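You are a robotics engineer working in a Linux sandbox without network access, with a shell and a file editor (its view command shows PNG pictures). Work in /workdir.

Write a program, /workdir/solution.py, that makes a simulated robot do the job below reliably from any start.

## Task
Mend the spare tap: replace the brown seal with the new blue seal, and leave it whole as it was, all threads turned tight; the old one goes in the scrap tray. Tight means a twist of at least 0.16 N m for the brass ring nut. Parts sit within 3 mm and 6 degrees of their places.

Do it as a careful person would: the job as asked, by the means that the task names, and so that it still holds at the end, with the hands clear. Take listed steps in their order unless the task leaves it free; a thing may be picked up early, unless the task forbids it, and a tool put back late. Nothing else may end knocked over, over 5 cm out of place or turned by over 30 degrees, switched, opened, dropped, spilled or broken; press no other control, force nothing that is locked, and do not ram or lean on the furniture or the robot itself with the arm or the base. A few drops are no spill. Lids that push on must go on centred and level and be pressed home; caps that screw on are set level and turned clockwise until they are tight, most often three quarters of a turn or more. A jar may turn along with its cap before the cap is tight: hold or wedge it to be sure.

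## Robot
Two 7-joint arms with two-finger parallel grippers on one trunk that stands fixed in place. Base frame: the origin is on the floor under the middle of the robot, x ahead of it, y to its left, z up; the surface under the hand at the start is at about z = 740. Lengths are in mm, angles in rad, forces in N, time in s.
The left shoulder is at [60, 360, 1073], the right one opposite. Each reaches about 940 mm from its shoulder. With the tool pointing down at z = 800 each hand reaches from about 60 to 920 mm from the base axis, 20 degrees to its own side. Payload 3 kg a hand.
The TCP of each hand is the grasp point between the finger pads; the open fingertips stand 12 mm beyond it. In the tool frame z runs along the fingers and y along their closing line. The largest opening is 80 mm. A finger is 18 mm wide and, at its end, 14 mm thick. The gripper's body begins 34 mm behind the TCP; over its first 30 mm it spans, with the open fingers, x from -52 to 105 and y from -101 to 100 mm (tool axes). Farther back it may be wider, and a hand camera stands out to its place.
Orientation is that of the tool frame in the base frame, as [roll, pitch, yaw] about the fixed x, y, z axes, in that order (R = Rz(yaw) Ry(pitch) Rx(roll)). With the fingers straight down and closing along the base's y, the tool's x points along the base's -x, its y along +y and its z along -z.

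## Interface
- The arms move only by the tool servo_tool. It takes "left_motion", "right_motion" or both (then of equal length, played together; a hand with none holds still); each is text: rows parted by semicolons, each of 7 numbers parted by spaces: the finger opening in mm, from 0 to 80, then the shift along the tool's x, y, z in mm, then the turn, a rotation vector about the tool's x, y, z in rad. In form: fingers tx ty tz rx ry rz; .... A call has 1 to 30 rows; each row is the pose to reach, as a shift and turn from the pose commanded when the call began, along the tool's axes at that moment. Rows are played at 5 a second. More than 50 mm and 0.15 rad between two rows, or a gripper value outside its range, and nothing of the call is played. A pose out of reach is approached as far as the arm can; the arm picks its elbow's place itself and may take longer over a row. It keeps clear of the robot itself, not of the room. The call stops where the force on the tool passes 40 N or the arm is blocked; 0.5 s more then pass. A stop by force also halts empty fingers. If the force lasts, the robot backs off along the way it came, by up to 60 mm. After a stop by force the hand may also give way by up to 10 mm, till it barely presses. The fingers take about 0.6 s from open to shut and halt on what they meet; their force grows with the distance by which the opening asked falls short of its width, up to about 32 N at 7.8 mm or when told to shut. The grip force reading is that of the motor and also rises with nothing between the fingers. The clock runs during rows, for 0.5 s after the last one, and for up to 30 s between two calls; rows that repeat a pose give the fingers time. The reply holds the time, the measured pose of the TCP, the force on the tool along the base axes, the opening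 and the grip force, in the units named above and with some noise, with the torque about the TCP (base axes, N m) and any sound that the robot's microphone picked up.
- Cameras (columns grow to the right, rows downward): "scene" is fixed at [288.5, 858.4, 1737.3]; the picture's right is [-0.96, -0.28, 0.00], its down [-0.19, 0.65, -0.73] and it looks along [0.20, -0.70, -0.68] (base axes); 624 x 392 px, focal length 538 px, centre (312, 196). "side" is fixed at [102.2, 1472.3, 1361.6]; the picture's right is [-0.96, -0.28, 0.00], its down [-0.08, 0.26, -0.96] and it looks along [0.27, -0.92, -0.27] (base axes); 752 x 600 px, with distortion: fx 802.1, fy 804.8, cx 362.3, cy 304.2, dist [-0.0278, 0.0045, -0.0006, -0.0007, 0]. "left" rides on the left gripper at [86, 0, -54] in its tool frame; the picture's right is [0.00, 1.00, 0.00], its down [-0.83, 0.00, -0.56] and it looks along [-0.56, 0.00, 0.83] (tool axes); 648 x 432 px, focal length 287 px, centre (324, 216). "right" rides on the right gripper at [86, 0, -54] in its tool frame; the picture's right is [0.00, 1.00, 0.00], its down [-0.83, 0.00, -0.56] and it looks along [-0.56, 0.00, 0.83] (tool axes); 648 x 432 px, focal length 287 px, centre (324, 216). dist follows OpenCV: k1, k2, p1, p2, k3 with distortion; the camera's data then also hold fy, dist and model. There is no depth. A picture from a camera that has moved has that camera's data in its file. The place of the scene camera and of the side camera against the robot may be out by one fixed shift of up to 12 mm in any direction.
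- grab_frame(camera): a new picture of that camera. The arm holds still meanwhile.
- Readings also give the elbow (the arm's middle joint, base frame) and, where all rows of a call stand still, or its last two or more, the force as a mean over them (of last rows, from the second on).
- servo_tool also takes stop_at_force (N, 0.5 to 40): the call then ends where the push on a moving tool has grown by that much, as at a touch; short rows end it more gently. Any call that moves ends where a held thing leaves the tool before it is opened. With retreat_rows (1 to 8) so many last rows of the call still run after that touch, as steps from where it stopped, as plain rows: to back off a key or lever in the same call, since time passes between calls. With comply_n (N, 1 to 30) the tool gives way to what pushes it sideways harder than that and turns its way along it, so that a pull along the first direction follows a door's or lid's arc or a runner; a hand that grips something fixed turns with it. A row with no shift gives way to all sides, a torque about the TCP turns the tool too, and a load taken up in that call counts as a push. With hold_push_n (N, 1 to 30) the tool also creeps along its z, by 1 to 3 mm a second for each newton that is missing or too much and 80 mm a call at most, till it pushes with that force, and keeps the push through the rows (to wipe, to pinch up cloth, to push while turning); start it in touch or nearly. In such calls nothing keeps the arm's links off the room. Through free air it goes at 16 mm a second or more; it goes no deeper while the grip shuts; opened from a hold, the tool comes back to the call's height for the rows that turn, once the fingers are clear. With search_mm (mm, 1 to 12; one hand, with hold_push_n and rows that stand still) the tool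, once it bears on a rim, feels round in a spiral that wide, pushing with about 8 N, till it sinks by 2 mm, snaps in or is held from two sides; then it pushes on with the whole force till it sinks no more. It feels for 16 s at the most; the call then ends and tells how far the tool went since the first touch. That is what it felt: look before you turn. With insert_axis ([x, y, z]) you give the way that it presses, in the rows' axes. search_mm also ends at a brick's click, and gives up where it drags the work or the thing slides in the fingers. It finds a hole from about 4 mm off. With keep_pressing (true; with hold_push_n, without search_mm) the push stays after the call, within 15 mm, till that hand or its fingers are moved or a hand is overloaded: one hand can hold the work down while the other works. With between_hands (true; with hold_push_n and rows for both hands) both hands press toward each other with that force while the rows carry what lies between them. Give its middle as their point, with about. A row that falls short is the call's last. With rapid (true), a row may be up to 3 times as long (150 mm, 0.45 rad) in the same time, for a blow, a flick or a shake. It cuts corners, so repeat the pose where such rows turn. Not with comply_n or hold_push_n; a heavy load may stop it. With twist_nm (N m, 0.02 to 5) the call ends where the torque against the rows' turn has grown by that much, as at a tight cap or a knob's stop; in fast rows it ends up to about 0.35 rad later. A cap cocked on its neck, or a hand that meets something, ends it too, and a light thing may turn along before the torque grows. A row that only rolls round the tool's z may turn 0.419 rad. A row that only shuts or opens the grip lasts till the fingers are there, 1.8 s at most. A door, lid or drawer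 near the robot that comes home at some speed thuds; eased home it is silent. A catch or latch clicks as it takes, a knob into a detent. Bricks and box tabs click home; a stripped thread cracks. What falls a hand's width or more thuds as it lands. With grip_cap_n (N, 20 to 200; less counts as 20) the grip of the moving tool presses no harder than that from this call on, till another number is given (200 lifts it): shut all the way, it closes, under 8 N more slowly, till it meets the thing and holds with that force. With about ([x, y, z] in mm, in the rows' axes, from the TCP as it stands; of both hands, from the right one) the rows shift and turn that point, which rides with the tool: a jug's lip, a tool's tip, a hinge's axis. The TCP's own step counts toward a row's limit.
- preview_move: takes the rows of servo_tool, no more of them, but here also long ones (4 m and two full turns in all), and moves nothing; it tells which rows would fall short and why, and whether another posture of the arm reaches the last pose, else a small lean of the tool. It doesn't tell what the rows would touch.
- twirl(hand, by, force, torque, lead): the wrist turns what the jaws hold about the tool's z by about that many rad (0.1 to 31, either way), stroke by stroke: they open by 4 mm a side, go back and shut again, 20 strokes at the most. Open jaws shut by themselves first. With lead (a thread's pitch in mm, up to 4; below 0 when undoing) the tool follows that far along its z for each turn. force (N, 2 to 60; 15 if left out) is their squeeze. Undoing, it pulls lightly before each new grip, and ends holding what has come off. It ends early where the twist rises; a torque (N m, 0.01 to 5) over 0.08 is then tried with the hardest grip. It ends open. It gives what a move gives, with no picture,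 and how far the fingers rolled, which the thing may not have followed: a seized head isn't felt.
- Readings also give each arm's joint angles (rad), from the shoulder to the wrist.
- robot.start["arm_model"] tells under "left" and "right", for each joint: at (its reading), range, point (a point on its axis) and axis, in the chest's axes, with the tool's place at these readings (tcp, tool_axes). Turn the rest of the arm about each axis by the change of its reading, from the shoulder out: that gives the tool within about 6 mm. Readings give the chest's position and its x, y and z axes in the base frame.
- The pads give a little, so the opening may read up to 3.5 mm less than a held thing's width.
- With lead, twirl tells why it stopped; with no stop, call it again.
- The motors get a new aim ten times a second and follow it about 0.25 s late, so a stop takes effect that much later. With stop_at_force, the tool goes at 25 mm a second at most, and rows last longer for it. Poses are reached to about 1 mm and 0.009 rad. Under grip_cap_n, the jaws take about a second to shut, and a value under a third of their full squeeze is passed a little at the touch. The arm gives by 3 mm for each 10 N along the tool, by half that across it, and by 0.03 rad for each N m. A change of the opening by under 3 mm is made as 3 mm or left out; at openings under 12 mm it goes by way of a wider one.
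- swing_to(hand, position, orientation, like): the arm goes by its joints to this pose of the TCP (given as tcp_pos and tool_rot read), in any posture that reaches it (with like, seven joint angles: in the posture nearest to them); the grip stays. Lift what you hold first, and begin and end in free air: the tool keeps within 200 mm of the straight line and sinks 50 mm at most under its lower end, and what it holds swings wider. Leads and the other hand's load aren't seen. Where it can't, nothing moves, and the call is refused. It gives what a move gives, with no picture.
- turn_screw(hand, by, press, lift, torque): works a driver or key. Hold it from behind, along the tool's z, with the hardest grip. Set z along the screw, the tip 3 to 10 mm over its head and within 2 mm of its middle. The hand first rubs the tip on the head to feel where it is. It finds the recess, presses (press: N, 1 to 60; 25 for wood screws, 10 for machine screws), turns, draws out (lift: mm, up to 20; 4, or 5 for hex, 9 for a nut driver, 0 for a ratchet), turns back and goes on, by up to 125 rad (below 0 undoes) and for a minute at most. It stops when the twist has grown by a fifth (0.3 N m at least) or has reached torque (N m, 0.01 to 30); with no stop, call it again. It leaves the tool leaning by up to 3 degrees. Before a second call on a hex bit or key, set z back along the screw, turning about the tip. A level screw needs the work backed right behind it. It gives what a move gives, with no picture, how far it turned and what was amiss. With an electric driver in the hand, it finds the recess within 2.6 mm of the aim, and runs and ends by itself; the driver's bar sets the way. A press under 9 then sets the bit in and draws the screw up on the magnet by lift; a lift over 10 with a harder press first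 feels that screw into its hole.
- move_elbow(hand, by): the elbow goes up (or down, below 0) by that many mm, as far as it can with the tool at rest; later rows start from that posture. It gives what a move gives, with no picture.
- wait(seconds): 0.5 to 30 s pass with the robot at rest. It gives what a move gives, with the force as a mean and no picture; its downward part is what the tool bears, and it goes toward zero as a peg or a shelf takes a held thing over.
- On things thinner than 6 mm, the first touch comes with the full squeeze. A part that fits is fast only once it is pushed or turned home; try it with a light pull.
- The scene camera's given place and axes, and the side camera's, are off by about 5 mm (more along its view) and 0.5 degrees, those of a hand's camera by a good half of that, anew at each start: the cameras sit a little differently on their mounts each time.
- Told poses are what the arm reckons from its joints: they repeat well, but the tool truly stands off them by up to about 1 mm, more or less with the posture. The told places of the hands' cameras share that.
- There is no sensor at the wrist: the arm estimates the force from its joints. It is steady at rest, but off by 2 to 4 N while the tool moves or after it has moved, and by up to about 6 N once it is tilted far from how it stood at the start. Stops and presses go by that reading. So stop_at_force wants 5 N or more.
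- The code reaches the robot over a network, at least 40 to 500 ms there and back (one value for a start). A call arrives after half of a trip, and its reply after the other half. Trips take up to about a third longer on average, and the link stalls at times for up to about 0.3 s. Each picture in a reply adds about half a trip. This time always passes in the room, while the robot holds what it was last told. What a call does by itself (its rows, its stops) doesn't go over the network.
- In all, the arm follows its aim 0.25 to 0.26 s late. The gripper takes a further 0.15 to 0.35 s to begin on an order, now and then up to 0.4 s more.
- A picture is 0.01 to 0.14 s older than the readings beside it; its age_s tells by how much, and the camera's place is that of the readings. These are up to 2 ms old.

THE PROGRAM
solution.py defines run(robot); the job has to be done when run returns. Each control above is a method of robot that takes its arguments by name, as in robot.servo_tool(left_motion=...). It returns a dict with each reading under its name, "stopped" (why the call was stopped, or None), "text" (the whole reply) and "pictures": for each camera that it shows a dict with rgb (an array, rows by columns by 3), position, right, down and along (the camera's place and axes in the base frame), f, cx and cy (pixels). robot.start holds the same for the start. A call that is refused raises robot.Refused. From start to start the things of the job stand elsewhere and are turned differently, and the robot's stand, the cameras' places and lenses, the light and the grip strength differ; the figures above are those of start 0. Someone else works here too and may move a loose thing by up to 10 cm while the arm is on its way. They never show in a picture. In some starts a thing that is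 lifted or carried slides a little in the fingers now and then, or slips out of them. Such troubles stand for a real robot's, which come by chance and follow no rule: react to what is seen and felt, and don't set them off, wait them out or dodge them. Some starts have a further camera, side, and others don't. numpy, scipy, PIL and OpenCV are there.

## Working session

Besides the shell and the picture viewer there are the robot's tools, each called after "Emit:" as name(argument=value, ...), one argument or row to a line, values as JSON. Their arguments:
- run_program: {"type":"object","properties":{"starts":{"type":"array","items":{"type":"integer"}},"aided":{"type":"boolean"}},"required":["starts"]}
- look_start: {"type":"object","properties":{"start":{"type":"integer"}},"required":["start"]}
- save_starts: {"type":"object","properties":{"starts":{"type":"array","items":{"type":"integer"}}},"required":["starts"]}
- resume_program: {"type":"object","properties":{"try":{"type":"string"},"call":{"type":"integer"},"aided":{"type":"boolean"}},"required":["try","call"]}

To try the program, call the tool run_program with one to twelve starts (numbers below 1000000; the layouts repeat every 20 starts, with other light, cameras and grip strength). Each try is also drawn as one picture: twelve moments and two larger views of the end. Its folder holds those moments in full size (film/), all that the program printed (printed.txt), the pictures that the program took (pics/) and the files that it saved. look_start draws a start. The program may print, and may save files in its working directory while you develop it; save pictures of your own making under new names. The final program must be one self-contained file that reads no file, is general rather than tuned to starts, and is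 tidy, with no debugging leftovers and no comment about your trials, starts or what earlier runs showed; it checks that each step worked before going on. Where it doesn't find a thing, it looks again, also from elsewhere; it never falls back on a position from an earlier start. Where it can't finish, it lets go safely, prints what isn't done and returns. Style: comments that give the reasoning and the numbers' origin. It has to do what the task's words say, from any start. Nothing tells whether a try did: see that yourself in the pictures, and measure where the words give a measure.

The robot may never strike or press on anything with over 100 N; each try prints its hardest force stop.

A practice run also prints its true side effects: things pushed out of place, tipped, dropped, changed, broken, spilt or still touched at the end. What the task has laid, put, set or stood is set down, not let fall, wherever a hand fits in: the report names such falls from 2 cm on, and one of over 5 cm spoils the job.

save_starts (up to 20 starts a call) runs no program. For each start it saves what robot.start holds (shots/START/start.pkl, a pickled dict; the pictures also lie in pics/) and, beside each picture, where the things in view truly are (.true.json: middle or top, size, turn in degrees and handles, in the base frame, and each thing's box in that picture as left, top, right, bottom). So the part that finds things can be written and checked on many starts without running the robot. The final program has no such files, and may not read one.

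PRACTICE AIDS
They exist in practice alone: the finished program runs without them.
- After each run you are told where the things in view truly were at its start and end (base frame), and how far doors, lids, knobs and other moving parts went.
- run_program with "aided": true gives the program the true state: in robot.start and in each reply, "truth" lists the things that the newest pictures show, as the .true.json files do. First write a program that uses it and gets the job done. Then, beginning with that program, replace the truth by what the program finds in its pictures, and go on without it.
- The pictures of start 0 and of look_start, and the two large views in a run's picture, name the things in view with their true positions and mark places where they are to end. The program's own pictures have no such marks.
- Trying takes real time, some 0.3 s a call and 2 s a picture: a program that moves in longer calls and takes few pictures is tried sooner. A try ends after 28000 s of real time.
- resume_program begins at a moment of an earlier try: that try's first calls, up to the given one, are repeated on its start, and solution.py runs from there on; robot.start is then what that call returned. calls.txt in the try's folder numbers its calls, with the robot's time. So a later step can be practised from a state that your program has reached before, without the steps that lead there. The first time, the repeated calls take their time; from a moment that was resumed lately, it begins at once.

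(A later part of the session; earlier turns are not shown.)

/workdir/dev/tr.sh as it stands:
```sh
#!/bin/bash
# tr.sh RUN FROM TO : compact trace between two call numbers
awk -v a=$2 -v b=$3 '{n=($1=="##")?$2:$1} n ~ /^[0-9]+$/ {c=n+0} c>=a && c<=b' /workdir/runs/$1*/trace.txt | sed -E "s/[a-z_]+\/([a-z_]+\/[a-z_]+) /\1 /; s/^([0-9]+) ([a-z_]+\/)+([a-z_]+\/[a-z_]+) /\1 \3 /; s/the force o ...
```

```bash
cd /workdir && sed -n 1,400p src/e_job.py
```

```text
# --------------------------------------------------------------------------
# The job.
# --------------------------------------------------------------------------

ATTEMPTS = 8
LEFT_REST = np.array([480.0, 380.0, 1080.0])
LOOKOUTS = [(620, -130), (620, 60), (600, -330), (450, -100)]    # at 1100, they cover the bench
# Parts are laid out in rows before the tap and to its right, far end first: the handle comes off
# first, and its lever needs the room. 75 between them lets the open fingers in.
PARKING = [(x, y) for x in (-150, -240) for y in (-320, -245, -170, -95)]
HANDOVER = [(-250, y) for y in (60, -10, 130, 200)]
CLEARING = [(-300, y) for y in range(-160, 140, 40)]    # to set a toppled part upright
ELBOW_ROOM = 390            # nearer to the shoulder, the arm folds too far to lean the hand over
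OVERVIEWS = [(-190, -280), (-190, 60)]      # from 430 over these, the camera sees the whole bench
PARKING_YAW = 90
PEG_HEADING = 200           # on the peg the spout points away from the tap and the leaflet
SEAL_TILT = 60              # leaning so, the hand passes the stem and reaches the foot of the post
ANY_YAW = range(0, 360, 15)


def rim_grip(part, pose):
    """Where to take a part by its round body, and the yaws from which the work can go on.

    The fingers close along a level diameter, with the camera on the side that the top leans to.
    They take a toppled handle by the rim of its underside, clear of the lever.
    """
    if part is HANDLE and pose.lean < TOPPLED:
        return pose.at(0, 0, part.hold), [pose.heading + 180]
    if pose.lean < ASKEW:
        return pose.at(0, 0, part.hold), ANY_YAW
    grip = pose.at(0, 0, -1 if part.shape.rods else part.face[1] / 2)
    if pose.lean < 180 - TOPPLED:
        return grip, [heading_of(pose.axis) + 180]
    return grip, [pose.heading + 90, pose.heading - 90] if part.shape.rods else ANY_YAW


def carrying_grip(part, pose):
    """The same for lifting a part; the spout is taken by its tube, which is nearer its weight."""
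    if part is not SPOUT:
        return rim_grip(part, pose)
    start, end, _ = TUBE[0]
    return pose.at(TUBE_GRIP, 0, part.hold), [heading_of(pose.at(*end) - pose.at(*start))]


def next_yaw(part, pose):
    """The yaw for a part's next grip in the clearing, and how far that is from the best one.

    To turn a part up, the hand has room and reach on the diagonal. The spout's tube then points
    toward the robot, away from the parked parts.
    """
    yaws, wanted = carrying_grip(part, pose)[1], PARKING_YAW
    if pose.lean > TOPPLED:
        yaws, wanted = [yaws[0] + 180] if part is SPOUT else yaws, -45
    miss = min((nearest_turn(yaw - wanted, 0) for yaw in yaws), key=abs)
    return wanted + miss, abs(miss)


def hand_underside(width):
    """Points on the open hand in the tool frame, from the task's figures and the pictures."""
    # Fingertips, knuckles, palm, the box behind it, the camera: x from and to, half of y, and z.
    faces = [(-9, 9, width / 2 + 24, 12), (-12, 12, width / 2 + 36, -8), (-31, 31, 100, -34),
             (-52, -20, 18, -44), (20, 106, 15, -51)]
    return np.array([(x, y, z) for back, front, side, z in faces
                     for x in np.linspace(back, front, 6) for y in np.linspace(-side, side, 15)])


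def both_ways(yaws):
    return [yaw + turn for turn in (0, 180) for yaw in yaws]


def stands(part, pose):
    """Whether a part can be taken as for mounting it. The spout always tips onto its nozzle."""
    if part is SPOUT:
        return pose.lean < TOPPLED and abs(np.degrees(pose.frame[2, 1])) < ASKEW
    return pose.lean < ASKEW / 2


class Job:
    def __init__(self, robot):
        self.left, self.right = Hand(robot, 'left'), Hand(robot, 'right')
        self.tap = self.peg = None          # the post's axis at z = 0; the pose of the peg's plate
        self.home = {}                      # by name: each part's pose on the finished tap
        self.where = {}                     # by name: where each part is, or was last
        self.lost = {NEW_SEAL.name}         # the parts that have to be looked for
        self.spots = []                     # free places on the table
        self.clearing = self.tray = None
        self.overviews = []                 # of the bench as it was, to tell where a part has fallen
        self.setbacks = 0                   # each one changes the side from which to look and grip

    # ---- Looking round ----

    def survey(self):
        """Find the tap, calibrate the right camera on its handle, and find room for the parts."""
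        self.left.travel(LEFT_REST, 0, 0, 20)
        hand = self.right
        hand.opening = 70
        for place in LOOKOUTS:
            hand.rise(CLEAR)
            hand.travel(np.array([*place, 1100.0]), 0, 0, 20)
            views = [hand.view()]
            handle = find_handle(views[0], HANDLE.seat)
            if handle:
                break
        else:
            raise Trouble('the tap is not to be seen')
        dot = handle.base + HANDLE.face[1] * UP
        views += [hand.look_at(dot, distance, yaw) for yaw, distance in ((0, 200), (0, 150), (180, 150))]
        self.tap, hand.mount = calibrate(views, hand.shift, dot)
        lever = with_heading(views, HANDLE, Pose(at_height(self.tap, HANDLE.seat))).heading
        # Two more views, the last as near as a held part, settle the error along the line of sight.
        for height in (70, 8):
            hand.travel(at_height(self.tap, dot[2] + height), nearest_turn(lever + 180, MID_YAW))
            views.append(hand.view())
        self.tap, hand.mount = calibrate(views, hand.shift, dot)
        for part in (HANDLE, DOME, NUT, SLIP_RING, SPOUT, OLD_SEAL):
            pose = Pose(at_height(self.tap, part.seat))
            self.home[part.name] = with_heading(views[:4], part, pose) if part.shape.rods else pose
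        self.where = {**self.home, NEW_SEAL.name: Pose(at_height(self.tap - [150, -50, 0], RAILS))}
        self.home[NEW_SEAL.name] = self.home[OLD_SEAL.name]

        self.overviews = [self.overview(offset) for offset in OVERVIEWS]
        self.clearing = next(spot for spot in self.free_spots(hand, CLEARING)[0]
                             if apart(spot, hand.shoulder) > ELBOW_ROOM)
        self.spots, view = self.free_spots(hand, PARKING)
        self.find_peg([*views[:2], view])

    def find_peg(self, views):
        """The peg stands beside the block, in line with it. It is wood on wood, so it is found by
        its plate, and then measured from close by and from three sides."""
        hand, bench = self.right, self.home[HANDLE.name].frame
        guess = Pose(at_height(self.tap + bench @ [180, 80, 0], TABLE), bench)
        for reach in (50, 150):
            rough = fit(views, PEG, guess, (reach, reach, 0, 0, 0, 8))
            hand.opening = 78
            views = [hand.look_at(at_height(rough.base, PEG_TOP), 190, yaw) for yaw in (0, 90, 180)]
            self.peg = fit(views, PEG, rough, (6, 6, 0, 0, 0, 4))
            if self.peg.score > 0.2:
                return
        raise Trouble('the peg for the spout is not to be seen')

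    def on_tap(self, pose):
        return apart(pose.base, self.tap) < 28 and pose.base[2] > BLOCK_TOP + 5

    def on_peg(self, pose):
        return apart(pose.base, self.peg.base) < 12 and pose.base[2] > PEG_PLATE - 5

    def overview(self, offset):
        hand = self.right
        hand.opening = 78
        eye = at_height(hand.within(self.tap + [*offset, 0], REACH - 220), TABLE + 430)
        hand.swing(eye, 0, 26, CAMERA)
        return hand.view()

    def locate(self, part):
        """Where a part is; it is looked for if it has been out of sight or has slipped."""
        if part.name in self.lost:
            self.clear_away(self.left)
            pose = self.look_on_posts(part)
            if not pose or pose.score < PLAIN:
                pose = best([pose, self.look_on_bench(part)], GLIMPSED)
            if not pose:
                raise Trouble(f'the {part.name} is not to be seen')
            self.where[part.name] = pose
            self.lost.discard(part.name)
        return self.where[part.name]

    def look_on_posts(self, part):
        """A part that was last over the tap or the peg may have fallen onto it."""
        self.right.opening = 78
        posts = [(at_height(self.tap, part.seat), STEM_TOP)]
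        if part is SPOUT:
            posts.append((at_height(self.peg.base, PEG_PLATE), PEG_TOP))
        return best((find_on_post(
            self.right.look_round(at_height(foot, top - 30), 30 * (self.setbacks % 3)), part, foot, top)
            for foot, top in posts if apart(foot, self.where[part.name].base) < 80), GLIMPSED)

    def sightings(self, part):
        """Patches on the bench that may be a part, each with the overview that shows it."""
        for k in np.roll(range(len(OVERVIEWS)), self.setbacks + (part is NEW_SEAL)):
            view = self.overview(OVERVIEWS[k])
            mask = tints(view)[1] if part is NEW_SEAL else new_edges(view, self.overviews[k])
            unknown = mask.astype(np.uint8)
            for *top, radius in self.bodies(part):
                ends = view.project([top, top - 25 * UP]).astype(int)
                cv2.line(unknown, *ends, 0, int(2 * (radius + 3) * view.focal / (view.eye - top)[2]))
            # The smallest part, a seal, marks about 300 pixels.
            places = [view.on_level(pixel, TABLE + 15) for pixel in patches(unknown, 130)]
            for place in sorted(places, key=partial(apart, self.where[part.name].base))[:3]:
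                yield place, view, KDTree(np.argwhere(mask)[:, ::-1])

    def look_on_bench(self, part):
        """Find a part's posture from above a patch, and measure it from two sides."""
        hand, found = self.right, None
        for place, overview, marks in self.sightings(part):
            def allowed(pose):
                points = pose.base + outline(looks(part, pose), pose, overview.eye)[0]
                return (np.mean(marks.query(overview.project(points))[0] < 4) > 0.6
                        and min(pose.base[2], *points[:, 2]) > TABLE - 8
                        and apart(np.array(self.bodies(part))[:, :3], pose.base).min() > 15)

            view = hand.look_down(place, hand.azimuth(place) + 80 * (self.setbacks % 2))
            rough = find_from_afar(view, part, place, allowed)
            if rough:
                middle = rough.at(0, 0, part.face[1] / 2)
                views = hand.look_round(middle, 30 * (self.setbacks % 3))
                found = best([found, find_lying(views, part, *sight_box(view, middle, 10), allowed)])
                if found and found.score > PLAIN:
                    break
        if not found:
            return None
        floors = [TABLE, RAILS, BLOCK_TOP]
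        if self.tray is not None and apart(found.base, self.tray) < 50:
            floors = [TRAY_FLOOR]
        return settled(found, min(floors, key=lambda z: abs(z - found.base[2])))

    def bodies(self, part):
        """The post, the peg and all other parts as upright discs: x, y, top and radius."""
        discs = [(*at_height(self.tap, z), 29) for z in (STEM_TOP, POST_TOP, POST_TOP - 28)]
        discs.append((*at_height(self.peg.base, PEG_TOP), 20))
        for other in (HANDLE, DOME, NUT, SLIP_RING, SPOUT, OLD_SEAL):
            pose = self.where[other.name]
            if other is not part and other.name not in self.lost:
                discs.append((*pose.base + other.face[1] * UP, 29))
                for start, end, _ in other.shape.rods:
                    discs += [(*pose.at(*point) + 10 * UP, 12)
                              for point in np.linspace(start, np.multiply(end, [1.3, 1, 1]), 8)]
        return discs

    def obstacles(self, part):
        """What a hand has to miss on its way down: these and the block."""
        bench = Pose(at_height(self.tap, BLOCK_TOP), self.home[HANDLE.name].frame)
        block = [(*bench.at(x, y, 0), 2)
                 for x in np.linspace(-73, 73, 13) for y in np.linspace(-50, 50, 9)]
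        return np.array(block + self.bodies(part))

    def way_in(self, hand, part, grip, yaws, tilts=(0,)):
        """Of these yaws and tilts, the easiest that keep the hand 12 clear of everything on its
        way down, or else as clear as can be; and that clearance."""
        discs, underside = self.obstacles(part), hand_underside(part.width)
        preferred = PARKING_YAW - 60 * (self.setbacks % 3)

        def room(yaw, tilt):
            points = (grip + underside @ attitude(yaw, 0, tilt).T)[:, None]
            return np.min(apart(points, discs[:, :3]) - discs[:, 3],
                          where=discs[:, 2] > points[..., 2] - 4, initial=12)

        ways = [(yaw, tilt, room(yaw, tilt)) for yaw in hand.easy_yaws(grip, yaws) for tilt in tilts]
        return max(ways, key=lambda way: way[2] - 0.3 * abs(way[1]) - 0.001 * abs(way[0] - preferred),
                   default=(None, None, -np.inf))

    # ---- Taking and laying down ----

    def clear_away(self, hand):
        """Make room for the other hand."""
        hand.rise(CLEAR)
        if hand is self.left and apart(hand.at, LEFT_REST) > 10:
            hand.travel(LEFT_REST, 0, 0, 20)
        elif hand is self.right:
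            hand.travel(at_height(self.tap + [-130, -280, 0], CLEAR + 35), 30, 0, 0)

    def fetch(self, part, hand):
        """Get a part upright into the hand and up to the travelling height, from wherever it is."""
        for _ in range(ATTEMPTS):
            pose = self.locate(part)
            if part is SPOUT and (self.on_tap(pose) or self.on_peg(pose)):
                return self.lift_spout(pose)
            grip, yaws = carrying_grip(part, pose)
            if self.on_tap(pose):
                self.draw_off(part, pose)
                if pose.lean < ASKEW and part not in SEALS:
                    return None
                self.put_aside(self.right)
            elif apart(grip, hand.shoulder) > REACH:
                self.move_aside(self.left if hand is self.right else self.right, part, pose)
            elif stands(part, pose) and self.way_in(hand, part, grip, yaws)[2] > -3:
                return self.lift_spout(pose) if part is SPOUT else self.pick_up(hand, part, pose)
            elif pose.lean > 70 and self.ready_to_turn(part, pose):
                self.roll_up(pose) if part is SPOUT else self.turn_up(part, pose)
            else:
                self.move_aside(hand, part, pose)
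        raise Trouble(f'the {part.name} cannot be set upright')

    def grasp(self, hand, part, pose, z, width=None, leeway=3):
        """Go down to z with open fingers, shut them, and check by their gap what they hold."""
        self.lost.add(part.name)
        if hand.feel(z, force=8) > z + leeway:
            raise Trouble(f'the fingers met something on their way to the {part.name}')
        opening, gap = hand.opening, hand.fingers(0)
        widths = (part.width, SQUASHED) if part in SEALS else (width or part.width,)
        if min(abs(gap - width) for width in widths) > leeway:
            hand.fingers(opening)
            raise Trouble(f'the fingers closed to {gap:.0f}, which is not the {part.name}')
        hand.hold(part, pose)

    def hover(self, hand, part, grip, yaw, opening):
        """Bring the open hand over a part, with the other hand out of the way."""
        self.clear_away(self.left if hand is self.right else self.right)
        self.lost.add(part.name)
        hand.opening = opening
        hand.rise(CLEAR)
        hand.travel(at_height(grip, CLEAR), yaw, 0, 0)

    def pick_up(self, hand, part, pose):
        """Take a part that lies flat. It may have been moved, so look again just before."""
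        grip, yaws = carrying_grip(part, pose)
        self.hover(hand, part, grip, self.way_in(hand, part, grip, yaws)[0], part.width + 20)
        hand.travel(grip + 50 * UP)
        view = hand.view()
        seen = best([fit([view], part.shape, pose, (14, 14, 0, 0, 0, 10 if part.shape.rods else 0),
                         accept=partial(has_colour, view, part))])
        if not seen:
            raise Trouble(f'the {part.name} is no longer where it was')
        # The left camera is not calibrated, and may be 6 off.
        if apart(seen.base, pose.base) > (1.5 if hand is self.right else 8) or part is HANDLE:
            pose = seen
        grip = pose.at(0, 0, part.hold)
        hand.travel(grip + 24 * UP)
        self.grasp(hand, part, pose, grip[2])
        hand.rise(CLEAR)

    # ---- Parts that have fallen ----

    def ready_to_turn(self, part, pose):
        return apart(pose.base, self.clearing) < 45 and next_yaw(part, pose)[1] < 20

    def move_aside(self, hand, part, pose):
        """Take a part as it lies, and put it down where there is room, facing the right way."""
        grip, yaws = carrying_grip(part, pose)
        # On the block, a part is too near the tap for an upright hand.
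        yaw, tilt, _ = self.way_in(hand, part, grip, both_ways(yaws), (0, -25, 45))
        self.hover(hand, part, grip, yaw, part.width + 20)
        hand.travel(tilt=tilt)
        hand.travel(grip + 40 * UP)
        self.grasp(hand, part, pose, max(grip[2], TABLE + (17 if tilt else 14)), leeway=6)
        self.put_aside(hand)

    def put_aside(self, hand):
        """Lower the held part onto bare table, however it is held, and let it settle."""
        part = hand.load[0]
        hand.rise(CLEAR)
        if hand is self.right and part is not OLD_SEAL:
            def misfit(yaw):
                pose = hand.held.turned(hand.at, (yaw - hand.angles[0]) * UP)
                return next_yaw(part, pose)[1] + 0.03 * abs(yaw)

            spot, yaw = self.clearing, min(range(-110, 250, 5), key=misfit)
        else:
            spot = self.free_spots(hand, HANDOVER)[0][0]
            yaw = hand.azimuth(spot) + 30
        hand.travel(at_height(spot, CLEAR), yaw)
        hand.travel(at_height(spot + hand.at - hand.held.base, TABLE + 90))
        hand.feel(TABLE + 14)
        self.where[part.name] = hand.held
        hand.fingers(78)
        hand.rise(CLEAR)

    def turn_up(self, part, pose):
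        """Turn a part a quarter toward upright: take it leaning one way, lay it leaning the other.

        Over a table the hand can lean by 30 toward its camera and by 56 away from it.
        """
        hand, yaw = self.right, next_yaw(part, pose)[0]
        # Taken near the fingertips, so that they do not reach the table before it.
        grip = rim_grip(part, pose)[0] - 5 * attitude(yaw, 0, -30)[:, 2]
        hand.opening = part.width + 20
        hand.swing(at_height(grip, HIGH), yaw, 0)
        hand.travel(grip + 40 * UP, tilt=-30)
        self.grasp(hand, part, pose, max(grip[2], TABLE + 17), leeway=4)
        hand.rise(TABLE + 65)
        # The last turn may fall short, as the part then rights itself; that lets the hand go lower.
        tilt, lowest = (56, 21) if pose.lean > 135 else (50, 17)
        hand.travel(tilt=tilt, turn=5)
        hand.feel(TABLE + lowest)
        self.where[part.name] = hand.held
        hand.fingers(78)
        hand.go(hand.aim + 45 * toward(yaw) + 5 * UP, step=8)
        hand.rise(CLEAR)

    def roll_up(self, pose):
        """The same for the spout, which is rolled by its tube. Sideways the hand leans by only 55
        in all, so the loosened fingers then nudge the tube over the tipping point."""
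        hand, yaw = self.right, next_yaw(SPOUT, pose)[0]
        way = np.copysign(1, pose.axis @ toward(yaw + 90))
        grip = carrying_grip(SPOUT, pose)[0] - 5 * attitude(yaw, -20 * way, 0)[:, 2]
        hand.opening = 36
        hand.swing(at_height(grip, HIGH), yaw, 0)
        hand.travel(grip + 40 * UP, roll=-20 * way)
        self.grasp(hand, SPOUT, pose, max(grip[2], TABLE + 24), leeway=4)
        hand.rise(TABLE + 60)
        hand.travel(roll=35 * way, turn=5)
        hand.feel(TABLE + 33)
        self.where[SPOUT.name] = hand.held
        hand.fingers(SPOUT.width + 4)
        hand.go(hand.aim - 15 * way * toward(yaw + 90), step=3)
        hand.fingers(45)
        hand.go(hand.aim - 40 * hand.axes[:, 2], step=10)
        hand.travel(at_height(hand.aim, CLEAR), roll=0)
```

```bash
cd /workdir && sed -n 400,780p src/e_job.py
```

```text
    def tap_yaw(self):
        """With this yaw the fingers close square to the spout, and so stay clear of its tube."""
        return nearest_turn(self.home[SPOUT.name].heading, MID_YAW)

    def draw_off(self, part, pose):
        """Take a part off the post with the right hand, straight from above."""
        hand, (grip, yaws) = self.right, rim_grip(part, pose)
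        if part in SEALS:
            grip = pose.at(0, 0, 4)             # deep, as it will sag on leaving the stem
        # Lower than this, the palm would come down on the stem.
        grip[2] = max(grip[2], STEM_TOP - 33)
        if pose.lean > ASKEW:
            yaw = self.way_in(hand, part, grip, both_ways(yaws))[0]
        else:
            yaw = nearest_turn(yaws[0], MID_YAW) if part is HANDLE else self.tap_yaw()
        self.hover(hand, part, grip, yaw, part.width + 20)
        hand.travel(grip + 20 * UP)
        self.grasp(hand, part, pose, grip[2])
        if part is NUT:
            self.unscrew()
        elif part in (HANDLE, DOME) and pose.base[2] < part.seat + 1 and not pose.score:
            # The fingers have centred on a part that is fast: that places the axis best of all.
            self.tap = hand.centred(self.tap)
        if hand.held.base[2] < STEM_TOP and part not in SEALS:
            hand.go(hand.aim + (STEM_TOP + 4 - hand.held.base[2]) * UP, step=5)
        hand.rise(CLEAR)

    def unscrew(self):
        """Turn the nut back in strokes, rising with its thread, until a light pull lifts it."""
        hand, (first, last) = self.right, (-60, 220)
        for _ in range(8):
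            hand.go(hand.aim + PITCH * (last - hand.angles[0]) / 360 * UP, yaw=last)
            z = hand.aim[2]
            if hand.feel(z + 9, force=8) > z + 6:
                return
            hand.go(at_height(hand.aim, z))
            nut = Pose(at_height(self.tap, hand.held.base[2]))
            hand.fingers(NUT.width + 20)
            hand.travel(at_height(self.tap, z), first, 0, 0)
            self.grasp(hand, NUT, nut, z)
        hand.fingers(NUT.width + 20)
        raise Trouble('the ring nut does not come free')

    def free_spots(self, hand, offsets):
        """These places beside the tap, with those first where a picture shows bare table."""
        spots = [at_height(self.tap + [x, y, 0], TABLE) for x, y in offsets]
        view = hand.look_down(np.mean(spots, axis=0), 0)
        return sorted(spots, key=lambda spot: clutter(view, spot) > 0.03), view

    def park(self):
        """Set the part that the right hand holds on the first free parking spot."""
        hand, part = self.right, self.right.load[0]
        taken = np.array([pose.base for name, pose in self.where.items() if name != part.name])
        for spot in self.spots:
            if apart(taken, spot).min() > 60:
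                hand.rise(CLEAR)
                hand.travel(at_height(spot, CLEAR), PARKING_YAW)
                if self.lay(hand, spot):
                    return
        raise Trouble(f'there is no free place for the {part.name}')

    def lay(self, hand, spot, opening=None):
        """Lower the held part onto a spot and let go, unless it meets something well above."""
        hand.check_load()
        hand.carry(spot + 25 * UP)
        if hand.lower(spot[2] - 3, spot[2] + 3) > spot[2] + 9:
            return False
        pose = Pose(at_height(hand.held.base, spot[2]), level(hand.held.heading))
        self.release(hand, hand.load[0], pose, opening)
        return True

    def release(self, hand, part, pose, opening=None):
        self.where[part.name] = pose
        self.lost.discard(part.name)
        hand.fingers(opening or part.width + 20)
        hand.rise(CLEAR)

    def take_off(self, part):
        self.fetch(part, self.right)
        if part is SPOUT:
            self.hang_spout(at_height(self.peg.base, PEG_PLATE), PEG_TOP, PEG_END, PEG_HEADING)
        else:
            self.park()

    # ---- Putting parts back ----

    def thread_on(self, foot, top, enough, heading=None):
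        """Lower the held part over a post that ends at top, until its underside is below enough.

        The holes have under 1 mm of play, about as much as the arm's own error, so a part often
        lands on the rim first; the arm's spiral search then finds the way in.
        """
        hand = self.right
        for _ in range(3):
            hand.check_load()
            hand.carry(at_height(foot, top + 6), heading)
            if apart(hand.held.base, foot) > 0.6:
                hand.adopt()
                hand.carry(at_height(foot, top + 6), heading)
            for _ in range(3):
                if hand.lower(foot[2] - 6, enough) > enough:
                    hand.check_load()
                if hand.held.base[2] <= enough:
                    return
                before = hand.at[2]
                hand.search(8)
                if hand.held.base[2] <= enough:
                    return
                if hand.at[2] > before - 1.5:
                    break
            hand.go(hand.aim + (top + 6 - hand.held.base[2]) * UP, step=6)
        raise Trouble(f'the {hand.load[0].name} does not go on')

    def put_on(self, part):
        hand, home = self.right, self.home[part.name]
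        self.fetch(part, hand)
        snaps = hand.snaps
        heading = home.heading if part is HANDLE else None
        hand.travel(at_height(self.tap, CLEAR), nearest_turn(home.heading + 180, MID_YAW)
                    if part is HANDLE else self.tap_yaw())
        self.thread_on(at_height(self.tap, part.seat), STEM_TOP, part.seat + part.slack, heading)
        if part is NUT:
            self.tighten()
        elif part is not SLIP_RING:
            self.press_home(snaps)
        self.release(hand, part, self.seated(part))
        self.inspect(part)

    def press_home(self, snaps):
        """The dome and the handle are clips; by the task, 24 N is the most that one needs."""
        hand = self.right
        for force in (26, 32):
            hand.go(hand.aim - 20 * UP, step=1.5, stop_at_force=force)
            if hand.snaps > snaps:
                return
        raise Trouble(f'the {hand.load[0].name} did not snap home')

    def tighten(self):
        """Screw the nut down, to about twice the 0.16 N m that the task asks for."""
        hand = self.right
        hand.load = None
        for _ in range(4):
            wrist = hand.reading('joint angles')[-1]
            stopped = hand.call('twirl', hand=hand.side, by=25, force=20, torque=0.3, lead=PITCH)
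            hand.angles[0] -= np.degrees(hand.reading('joint angles')[-1] - wrist)
            hand.adopt()
            hand.opening = hand.gap
            if 'twist' in stopped:
                return
        raise Trouble('the ring nut does not get tight')

    def seated(self, part):
        return self.home[part.name]._replace(base=at_height(self.tap, part.seat))

    def inspect(self, part):
        """Check by sight that a part sits in its place; in doubt, look for it from other sides."""
        home = self.seated(part)

        def in_place(pose):
            return self.on_tap(pose) and pose.lean < 7 and pose.base[2] < part.seat + part.slack + 3

        spread = (1, 1, 8, 6, 6, 10 if part.shape.rods else 0)
        seen = confirm(self.right.view(), part.shape, home, spread)
        if seen.score < GLIMPSED or not in_place(seen):
            self.lost.add(part.name)
            if not in_place(self.locate(part)):
                raise Trouble(f'the {part.name} does not sit in its place')
        self.where[part.name] = home

    # ---- The spout ----

    def lift_spout(self, pose):
        """Take the spout by its tube, level it so that its sleeve runs free, and draw it off."""
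        hand, grip = self.right, carrying_grip(SPOUT, pose)[0]
        self.hover(hand, SPOUT, grip, nearest_turn(pose.heading, MID_YAW), 45)
        # It may have swivelled. The tube's weight cocks the sleeve by the 2 degrees of its play.
        heading = with_heading([hand.view()], SPOUT, pose, 15).heading
        if abs(nearest_turn(heading - pose.heading, 0)) < 5:
            heading = pose.heading
        dip = max(2, -np.degrees(np.arcsin(pose.frame[2, 0])))
        pose = Pose(pose.base, leaning(heading, dip))
        grip = pose.at(TUBE_GRIP, 0, SPOUT.hold + 2)
        hand.travel(grip + 25 * UP, nearest_turn(heading, hand.angles[0]), 0, dip - 2)
        self.grasp(hand, SPOUT, pose, grip[2])
        hand.go(hand.held.base + 4 * UP, tilt=hand.righting()[2], point=hand.load[1].base)
        top = POST_TOP if self.on_tap(pose) else PEG_TOP
        hand.go(hand.aim + (top + 6 - hand.held.base[2]) * UP, step=5)
        hand.rise(CLEAR)

    def hang_spout(self, foot, top, end, heading):
        """Lower the held spout over a post that has this end, and let go of it.

        A push of 4 N on the sleeve turns the spout in the pads, so it cannot feel for the post.
        Instead the camera looks down the sleeve and sees both, and its own error drops out.
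        """
        hand = self.right
        for _ in range(ATTEMPTS):
            hand.rise(CLEAR)
            hand.carry(at_height(foot, STEM_TOP + 22), heading)
            hand.check_load()
            hand.carry(at_height(foot, top + 5), heading, step=20)
            seen = fit([hand.view()], end, Pose(at_height(foot, TABLE)), (6, 6, 0, 0, 0, 0))
            if seen.score > SEEN:
                foot = at_height(seen.base, foot[2])
            hand.carry(at_height(foot, top + 5), heading)
            hand.lower(top - 8)
            sleeve = fit([hand.view()], SPOUT.shape, hand.held, (4, 1.5, 9, 2, 9, 0), level(heading))
            if (sleeve.score > SEEN and sleeve.base[2] < top - 4
                    and hand.lower(foot[2] - 4, foot[2] + 2) < foot[2] + 10):
                self.release(hand, SPOUT, Pose(foot, level(heading)), 45)
                return
        raise Trouble('the spout does not go on')

    def put_on_spout(self):
        home = self.seated(SPOUT)
        self.fetch(SPOUT, self.right)
        self.hang_spout(home.base, POST_TOP, POST_END, home.heading)
        self.inspect(SPOUT)

    def swing_back(self, part, x, z, width):
        """The nut drags the spout round a little, and the handle may turn as it goes on. Shut on
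        the tube or lever at (x, z), the fingers centre it where it stood."""
        hand, home = self.right, self.seated(part)
        grip = home.at(x, 0, z)
        self.hover(hand, part, grip, nearest_turn(home.heading + 180, MID_YAW), 78)
        hand.travel(grip + 30 * UP)
        self.grasp(hand, part, home, grip[2], width)
        self.release(hand, part, home, 45)

    # ---- The seals ----

    def lift_old_seal(self):
        """Take the old seal off the post with the left hand; False if it is not there.

        Down on the flange the pads reach it only with a corner. That will not hold once it leaves
        the stem, squashes and sags by 10. So it is first hung on the post's rim and taken anew.
        """
        hand, yaw, axis = self.left, 105, self.tap
        back = toward(yaw)
        self.clear_away(self.right)
        hand.opening = 76
        hand.rise(CLEAR)
        hand.travel(at_height(axis + 120 * back, CLEAR + 55), yaw, 0, 45)
        hand.travel(at_height(axis + 5 * back, CLEAR - 15), tilt=SEAL_TILT)
        # At this height the fingers' corners just clear the flange.
        hand.travel(at_height(hand.aim, OLD_SEAL.seat + 30), step=20)
        try:
            self.grasp(hand, OLD_SEAL, self.seated(OLD_SEAL), OLD_SEAL.seat + 15.5)
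        except Trouble:
            return False
        # The fingers have centred on the seal: that is where this arm has the axis.
        axis = hand.centred(axis)
        hand.go(at_height(axis + 5 * back, POST_TOP + 22), step=6)
        hand.go(at_height(axis + 13 * back, POST_TOP + 22), step=4)
        hand.feel(POST_TOP + 5, POST_TOP + 20, force=5, step=2)
        hand.fingers(60)
        hung = Pose(at_height(axis + 9 * back, POST_TOP - 12), leaning(yaw, 42))
        hand.travel(at_height(hung.base, POST_TOP + 9))
        self.grasp(hand, OLD_SEAL, hung, POST_TOP - 6)
        # Leaning back by the angle at which it hangs will level it, just below the fingertips.
        to_tool = attitude(0, 0, SEAL_TILT - 42).T
        hand.load = OLD_SEAL, Pose(to_tool @ (-18 * UP), to_tool)
        hand.go(at_height(axis + 6 * back, POST_TOP + 9), step=4)
        # From here on briskly: sagging back onto the stem, it would jump round and jam on a finger.
        hand.rise(CLEAR)
        return True

    def may_be_on_flange(self):
        """Brown on brass is easier felt than seen, but a seal that hangs on the rim shows well."""
        if apart(self.where[OLD_SEAL.name].base, self.tap) > 80:
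            return False
        self.clear_away(self.left)
        pose = OLD_SEAL.name in self.lost and self.look_on_posts(OLD_SEAL)
        return not pose or pose.lean < ASKEW

    def scrap_old_seal(self):
        hand = self.left
        self.clear_away(self.right)
        self.look_for_tray()
        if not (self.may_be_on_flange() and self.lift_old_seal()):
            pose = self.locate(OLD_SEAL)
            if apart(pose.base, self.tray) < 48 and pose.base[2] < TRAY_RIM - 10:
                return
            self.fetch(OLD_SEAL, hand)
        # The tray is loose, so make sure that it is still there.
        for _ in range(3):
            hand.carry(self.tray + 110 * UP)
            seen = find_tray(hand.view())
            if seen is not None and apart(seen, self.tray) < 15:
                break
            self.look_for_tray()
        if not self.lay(hand, self.tray, 56):
            raise Trouble('something is in the way over the scrap tray')
        if fit([hand.view()], OLD_SEAL.shape, Pose(self.tray), (20, 20, 8, 0, 0, 0)).score < GLIMPSED:
            self.lost.add(OLD_SEAL.name)
            raise Trouble('the brown seal does not show in the tray')

    def look_for_tray(self):
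        near = self.tap + [50, 200, 0] if self.tray is None else self.tray
        for x, y in [(-40, 0), (-100, 100), (-100, -150), (-250, 0)]:
            tray = find_tray(self.left.look_down(near + [x, y, 0], 105))
            if tray is not None:
                self.tray = tray
                return
        raise Trouble('the scrap tray is not to be seen')

    def put_on_new_seal(self):
        """Thread the new seal on from above, then lean the hand over to take it down the post."""
        hand, pose = self.right, self.locate(NEW_SEAL)
        if self.on_tap(pose) and pose.base[2] < POST_TOP - 25:
            return                      # it has slipped, and run down the post by itself
        self.fetch(NEW_SEAL, hand)
        hand.travel(at_height(self.tap, CLEAR), -90)
        hand.carry(at_height(self.tap, STEM_TOP + 4))
        # The grip squashes it flat, but it springs round again with the stem inside.
        hand.lower(POST_TOP + 12)
        if hand.fingers(0) < NEW_SEAL.width - 4:
            raise Trouble('the blue seal missed the stem')
        self.thread_on(at_height(self.tap, POST_TOP - 8), POST_TOP + 4, POST_TOP - 8)
        hand.lower(POST_TOP - 14)
        # The post keeps the seal level while the pads turn on it; going a little too far and
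        # back takes out the drag.
        middle = hand.load[1].base + 4 * hand.load[1].axis
        for tilt in (SEAL_TILT + 8, SEAL_TILT):
            hand.go(tilt=tilt, point=middle, turn=3)
        # The rubber drags on the post with up to 10 N.
        hand.feel(NEW_SEAL.seat + 10, NEW_SEAL.seat + 17, force=15)
        self.release(hand, NEW_SEAL, self.seated(NEW_SEAL), 60)
        hand.travel(at_height(self.tap, CLEAR), tilt=0)
        self.inspect(NEW_SEAL)

    # ---- The whole ----

    def let_go(self):
        """After trouble: put down what the hands hold, open them and draw them back."""
        for hand in (self.left, self.right):
            if hand.load:
                self.put_aside(hand)
            if hand.opening < 20:
                hand.fingers(76)
            hand.rise(CLEAR)

    def steps(self):
        stack = (HANDLE, DOME, NUT, SLIP_RING)
        return [('find the tap', self.survey),
                *[(f'take off the {part.name}', partial(self.take_off, part))
                  for part in (*stack, SPOUT)],
                ('put the brown seal in the scrap tray', self.scrap_old_seal),
                ('put on the blue seal', self.put_on_new_seal),
                ('put on the spout', self.put_on_spout),
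                *[(f'put on the {part.name}', partial(self.put_on, part)) for part in stack[::-1]],
                ('swing the spout back', partial(self.swing_back, SPOUT, 115, 59, SPOUT.width)),
                ('swing the lever back', partial(self.swing_back, HANDLE, 72, 31, LEVER_WIDTH))]

    def attempt(self, name, step):
        for count in range(ATTEMPTS):
            try:
                if count:
                    self.let_go()
                step()
                return True
            except Trouble as trouble:
                print(f'Trying to {name}: {trouble}.')
                self.setbacks += 1
                if isinstance(trouble, Slip):
                    self.where[trouble.part.name] = trouble.pose
        return False


def run(robot):
    job = Job(robot)
    steps = job.steps()
    while steps and job.attempt(*steps[0]):
        steps.pop(0)
    job.attempt('let go', job.let_go)
    if steps:
        print('Not done: ' + '; '.join(name for name, _ in steps) + '.')
    else:
        print('The tap is mended.')
```

```bash
cd /workdir && cat runs/080_start45/printed.txt | head -60; ls runs/080_start45; dev/tr.sh 080_start45 200 275 220
```

```text
  @174 blue seal at [-106.   35.  752.] err [ 0.  -0.8  0. ] lean 0/0 head -0/-66 score 0.83
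Trying to put on the ring nut: the ring nut does not get tight.
Trying to put on the ring nut: the ring nut is not to be seen.
Trying to put on the ring nut: the ring nut is not to be seen.
Trying to put on the ring nut: the ring nut is not to be seen.
Trying to put on the ring nut: the ring nut is not to be seen.
Trying to put on the ring nut: the ring nut is not to be seen.
Trying to put on the ring nut: the ring nut is not to be seen.
Trying to put on the ring nut: the ring nut is not to be seen.
Not done: put on the ring nut; put on the dome; put on the handle; swing the spout back; swing the lever back.
t=690 calls=304
calls.txt
film
film.png
log.pkl
pics
printed.txt
q.pkl
solution.py
states.pkl
trace.txt
200 hover/travel r t437 [21.1 -200.5 945.1] [-159.7 0.2 0.2] F [0.5 1.7 -0.2] gap 45.6 E279,-447,1298 
201 lift_spout/view PIC right
202 lift_spout/travel r t439 [20.2 -200.9 817.1] [-160. 0.1 0. ] F [1. -0.5 1.3] gap 45.6 E322,-455,1243 
203 grasp/feel r t442 [20.6 -201.9 792.2] [-160. 0.1 0. ] F [0.3 -0.3 1.3] gap 45.6 E330,-455,1229 {f8} 
204 grasp/fingers r t443 [20.5 -201.8 792.2] [-159.9 0.1 0. ] F [0.3 0. 0.9] gap 18.6 E330,-455,1229 
205 fetch/lift_spout r t444 [21.8 -201.3 797.6] [-160. 0.2 -2.2] F [-0.4 -1. -3.7] gap 18.6 E332,-452,1227 
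206 fetch/lift_spout r t447 [21.5 -201. 835.6] [-159.9 0.2 -2.1] F [-0.1 0. -4.5] gap 18.6 E319,-451,1248 
207 lift_spout/rise r t449 [21.9 -201.9 945.2] [-159.9 0.2 -2.1] F [0.3 0. -3.3] gap 18.6 E282,-442,1296 
208 carry/travel r t451 [-50.5 34.5 946.7] [145.9 0.1 -1.7] F [-0.2 -0.5 -2.5] gap 18.6 E286,-345,1308 
209 check_load/view PIC right
 load spout moved [-0.2 0.3 0.8] axis [1.2 0.2] head 145.8 score 0.76 base z 905.5 ERR [0.4 -0.2 -0.4] true tilt 1 yaw 146.0
210 carry/travel r t454 [-49.6 34.5 902.6] [144.9 0.6 -2.6] F [0.5 0.1 -0.6] gap 18.6 E303,-344,1290 
211 hang_spout/view PIC right
212 carry/travel r t456 [-50. 34.8 902.5] [144.9 0.6 -2.6] F [-0.1 -0.4 -1.8] gap 18.6 E303,-344,1290 
213 lower/feel r t457 [-50.4 35. 896.4] [145. 0.2 -2.8] F [0.6 0.2 -2. ] gap 18.6 E306,-345,1288 {f6} r4 TOUCH 
214 lower/feel r t459 [-50.6 34.8 889.2] [145. 0.2 -2.9] F [-0.5 -0.7 -0.2] gap 18.6 E307,-345,1285 {f6} 
215 hang_spout/view PIC right
216 lower/feel r t464 [-50.9 35.1 841. ] [145. 0.2 -2.8] F [-0.1 0.8 -1.2] gap 18.6 E325,-339,1263 {f6} r18 TOUCH 
217 release/fingers r t466 [-50.9 35.1 841. ] [145. 0.2 -2.9] F [0. 0.3 1.4] gap 44.7 E325,-339,1263 
218 release/rise r t468 [-50.2 34.5 944.9] [145. 0.2 -2.9] F [1. -0.9 -1.1] gap 44.7 E288,-346,1307 
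219 inspect/view PIC right
## 219 put on the slip ring
220 hover/travel r t471 [-150.2 -95.1 944.5] [89.6 -0.2 0.1] F [-0.5 0. -0.1] gap 69.6 E157,-339,1383 
221 pick_up/travel r t473 [-150.7 -93.6 804.4] [89.9 -0.1 0.2] F [0.7 -0.7 0.8] gap 69.6 E262,-362,1328 
222 pick_up/view PIC right
223 pick_up/travel r t475 [-151.1 -94.2 778.2] [89.8 -0.1 0.2] F [-0.1 -1.1 0.8] gap 69.6 E281,-359,1313 
224 grasp/feel r t478 [-150.5 -95.1 754.4] [89.8 -0.1 0.2] F [0.5 -0.8 2. ] gap 69.6 E295,-356,1299 {f8} 
225 grasp/fingers r t480 [-150.5 -95.1 754.5] [89.8 -0.1 0.2] F [0.6 -0.7 1.9] gap 49.5 E295,-356,1299 
226 pick_up/rise r t483 [-150. -94.6 945.1] [89.8 0. 0.2] F [0. 0.7 -0.3] gap 49.5 E157,-340,1384 
227 put_on/travel r t485 [0.3 -0.2 944.4] [144.8 0.1 0.2] F [0.3 -1.1 -0.6] gap 49.5 E306,-353,1287 
228 check_load/view PIC right
 load slip ring moved [-0. 0. 0.] axis [-0.1 -0.2] head -0.1 score 0.54 base z 929.9 ERR [1.1 0.1 -0.1] true tilt 0 yaw -85.0
229 carry/travel r t487 [1. -0.7 904.1] [144.7 0.1 0.3] F [0.4 0. 2. ] gap 49.5 E318,-353,1273 
230 lower/feel r t491 [1.3 -1.3 867.4] [145.2 0.1 0.3] F [-0.8 -0.4 1.4] gap 49.5 E329,-351,1257 {f6} r14 TOUCH 
231 lower/feel r t492 [1.2 -1.1 867. ] [145.2 0.1 0.3] F [-0.1 -1.1 1. ] gap 49.5 E329,-351,1257 {f6} r3 TOUCH 
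232 check_load/view PIC right
 load slip ring moved [1. 0. -0.9] axis [-7.3 1.1] head 0.6 score 0.51 base z 851.6 ERR [1.7 0.9 -1.4] true tilt 7 yaw -85.0
233 thread_on/search r t499 [0.9 -0.5 862.6] [144.7 0.4 -0.3] F [0.2 -1.3 1.8] gap 49.5 E332,-350,1253 {'hold_push_n': 8, 'search_mm': 4} r5 it sank and bears again, or is held from two sides; the commanded p ['the right
234 lower/feel r t500 [0.9 -0.5 862.6] [144.7 0.4 -0.3] F [0.3 -1.1 2. ] gap 49.5 E332,-350,1253 {f6} r3 TOUCH 
235 check_load/view PIC right
 load slip ring moved [-2.4 0. -1.5] axis [-9.9 0.5] head 0.2 score 0.51 base z 845.7 ERR [-0.8 0.1 -2.3] true tilt 20 yaw -88.0
236 thread_on/search r t507 [0.8 -0.6 862.6] [144.8 -0.1 -0.1] F [0.7 -0.4 1.9] gap 49.5 E330,-350,1254 {'hold_push_n': 8, 'search_mm': 4} r5 it sank and bears again, or is held from two sides; the commanded p ['the righ
237 put_on/thread_on r t509 [0.6 -1.3 905.5] [144.7 -0.1 -0.1] F [0.6 -1. -1.6] gap 49.5 E317,-352,1274 
238 check_load/view PIC right
 load slip ring moved [1.6 0. 3.6] axis [-18.9 2. ] head 1.5 score 0.51 base z 892.2 ERR [0.5 0.8 1.2] true tilt 21 yaw -88.0
239 carry/travel r t512 [-2.7 2.2 902. ] [144.6 1.8 19.1] F [0. 0.6 -1.4] gap 49.5 E297,-319,1293 
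240 lower/feel r t516 [-2.6 2.5 850.9] [144.6 1.9 19.1] F [-1.7 1.7 1.9] gap 49.5 E315,-313,1270 {f6} r19 TOUCH 
241 release/fingers r t518 [-2.7 1.5 850.9] [144.6 1.8 19.1] F [-1.7 1.5 0.9] gap 69.6 E316,-314,1269 
242 release/rise r t520 [-2.2 2.1 945.2] [144.5 1.8 19. ] F [-1. -0.9 -1.4] gap 69.6 E282,-320,1308 
243 inspect/view PIC right
## 243 put on the ring nut
244 hover/travel r t524 [-149.8 -169.7 945.1] [90. -0.2 0.2] F [0.9 -0.8 -1.2] gap 69.6 E141,-345,1389 
245 pick_up/travel r t526 [-149.8 -169.6 805.9] [90. -0.2 0.2] F [0.1 0.3 0.1] gap 69.6 E248,-375,1339 
246 pick_up/view PIC right
247 pick_up/travel r t528 [-150.2 -169.8 779.7] [90. -0.1 0.2] F [0.3 -0.7 0. ] gap 69.6 E267,-375,1325 
248 grasp/feel r t530 [-149.8 -169.7 755.8] [90. -0.2 0.2] F [-0.2 -1.6 1.9] gap 69.6 E284,-373,1310 {f8} 
249 grasp/fingers r t533 [-149.9 -169.9 755.9] [90. -0.2 0.2] F [0. -1.4 1.9] gap 48.9 E284,-373,1310 
250 pick_up/rise r t536 [-150.2 -170.1 943.9] [90. 0.1 0.1] F [-0.1 0.4 -0.1] gap 48.9 E142,-344,1389 
251 put_on/travel r t539 [-0.5 -0.1 944.1] [145.1 0. 0.3] F [-0.5 -1.6 -1.5] gap 48.6 E301,-342,1292 
252 check_load/view PIC right
 load ring nut moved [0.6 0. -4.5] axis [-3.2 -0.1] head -154.5 score 0.60 base z 923.7 ERR [1.3 -0.1 -0.8] true tilt 3 yaw -47.0
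253 carry/travel r t541 [0.1 -0.1 909.1] [145.4 -0.1 3.7] F [0.1 -0.4 0.6] gap 48.6 E307,-338,1285 
254 lower/feel r t544 [0.5 -0.6 874.3] [145.3 0. 3.5] F [-1. -1. 2.3] gap 48.6 E318,-336,1270 {f6} r14 TOUCH 
255 lower/feel r t546 [-0.8 0.4 867.6] [145.3 0. 3.5] F [-0.6 0.1 2.1] gap 48.6 E321,-335,1268 {f6} r4 TOUCH 
256 put_on/tighten r t627 [-14. 8.4 870.7] [-32.3 -0.5 -3.7] F [0.3 -0.6 -0.7] gap 73.2 E275,-242,1289 {'by': 25, 'force': 20, 'torque': 0.3, 'lead': 1.5} ['fingers rolled: 19.74', 'strokes: 8']
257 put_on/tighten r t631 [-27.9 17.6 869.3] [-32.2 -0.6 -3.1] F [-6.1 1.8 -0.6] gap 16.5 E270,-241,1293 {'by': 25, 'force': 20, 'torque': 0.3, 'lead': 1.5} the grip shut on nothing ['fingers rolled: 0.0', 'strokes: 0']
258 put_on/tighten r t634 [-28.5 18.3 871. ] [-32.2 -0.4 -3.5] F [-1.8 1.9 -0.3] gap 0.0 E268,-240,1295 {'by': 25, 'force': 20, 'torque': 0.3, 'lead': 1.5} the jaws are shut, and hold nothing ['fingers rolled: 0.0', 'str
259 put_on/tighten r t636 [-28.6 18.3 871. ] [-32.3 -0.4 -3.6] F [-0.2 0.8 -0.2] gap 0.0 E268,-240,1295 {'by': 25, 'force': 20, 'torque': 0.3, 'lead': 1.5} the jaws are shut, and hold nothing ['fingers rolled: 0.0', 'str
Trying to put on the ring nut: the ring nut does not get tight.
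260 let_go/fingers r t638 [-28.6 18.3 871. ] [-32.3 -0.4 -3.6] F [0. 0.6 -0.3] gap 76.2 E268,-240,1295 
261 let_go/rise r t640 [-28.7 18.1 944.5] [-32.3 -0.4 -3.6] F [-0.8 -0.6 -1.4] gap 76.2 E245,-255,1321 
262 swing/rise r t641 [-28.8 18.1 1004.3] [-32.3 -0.4 -3.6] F [-1.8 -0.4 -0.8] gap 76.2 E229,-265,1336 
263 overview/swing r t643 [-136.2 59.7 1082.9] [0.1 -0.1 25.9] F [1.6 0.1 -0.7] gap 76.2 E231,-278,1339 {'position': [549.1476977523901, -40.60021406839982, 1083.6775286466266], 'orientation': [3.141592653589793, -0.4537
264 swing/travel r t644 [-135.9 59.7 1083.9] [0.1 -0.1 26. ] F [1.4 0.2 -1. ] gap 76.2 E231,-278,1337 
265 overview/view PIC right
266 overview/swing r t648 [-135.7 -279.5 1083.3] [0.1 -0.1 26. ] F [1.4 0.7 0.9] gap 76.2 E174,-362,1378 {'position': [549.1476977523901, -380.60021406839985, 1083.6775286466266], 'orientation': [3.141592653589793, -0.45
267 swing/travel r t649 [-137. -280.8 1084.2] [0. 0. 26.] F [2. 0.8 0. ] gap 76.2 E174,-362,1379 
268 overview/view PIC right
Trying to put on the ring nut: the ring nut is not to be seen.
269 overview/swing r t651 [-135.9 -280.6 1083.4] [0. 0. 26.] F [0.4 0.6 0.1] gap 76.2 E175,-362,1379 {'position': [549.1476977523901, -380.60021406839985, 1083.6775286466266], 'orientation': [3.141592653589793, -0.453785
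270 swing/travel r t652 [-136. -279.5 1083.4] [0.1 -0.1 26. ] F [0.7 0. 0.3] gap 76.2 E175,-362,1379 
271 overview/view PIC right
272 overview/swing r t654 [-136.5 60.8 1083.6] [0.2 -0.1 25.9] F [1.2 0.5 -0.3] gap 76.2 E232,-279,1339 {'position': [549.1476977523901, -40.60021406839982, 1083.6775286466266], 'orientation': [3.141592653589793, -0.4537
273 swing/travel r t656 [-135.3 59.3 1083.7] [-0.4 0.2 25.9] F [-0.3 1. -0.6] gap 76.2 E233,-281,1338 
274 overview/view PIC right
Trying to put on the ring nut: the ring nut is not to be seen.
275 overview/swing r t657 [-136.6 59.4 1083.7] [0.2 0.1 25.9] F [1.1 0.5 -1.1] gap 76.2 E232,-281,1338 {'position': [549.1476977523901, -40.60021406839982, 1083.6775286466266], 'orientation': [3.141592653589793, -0.45378
```

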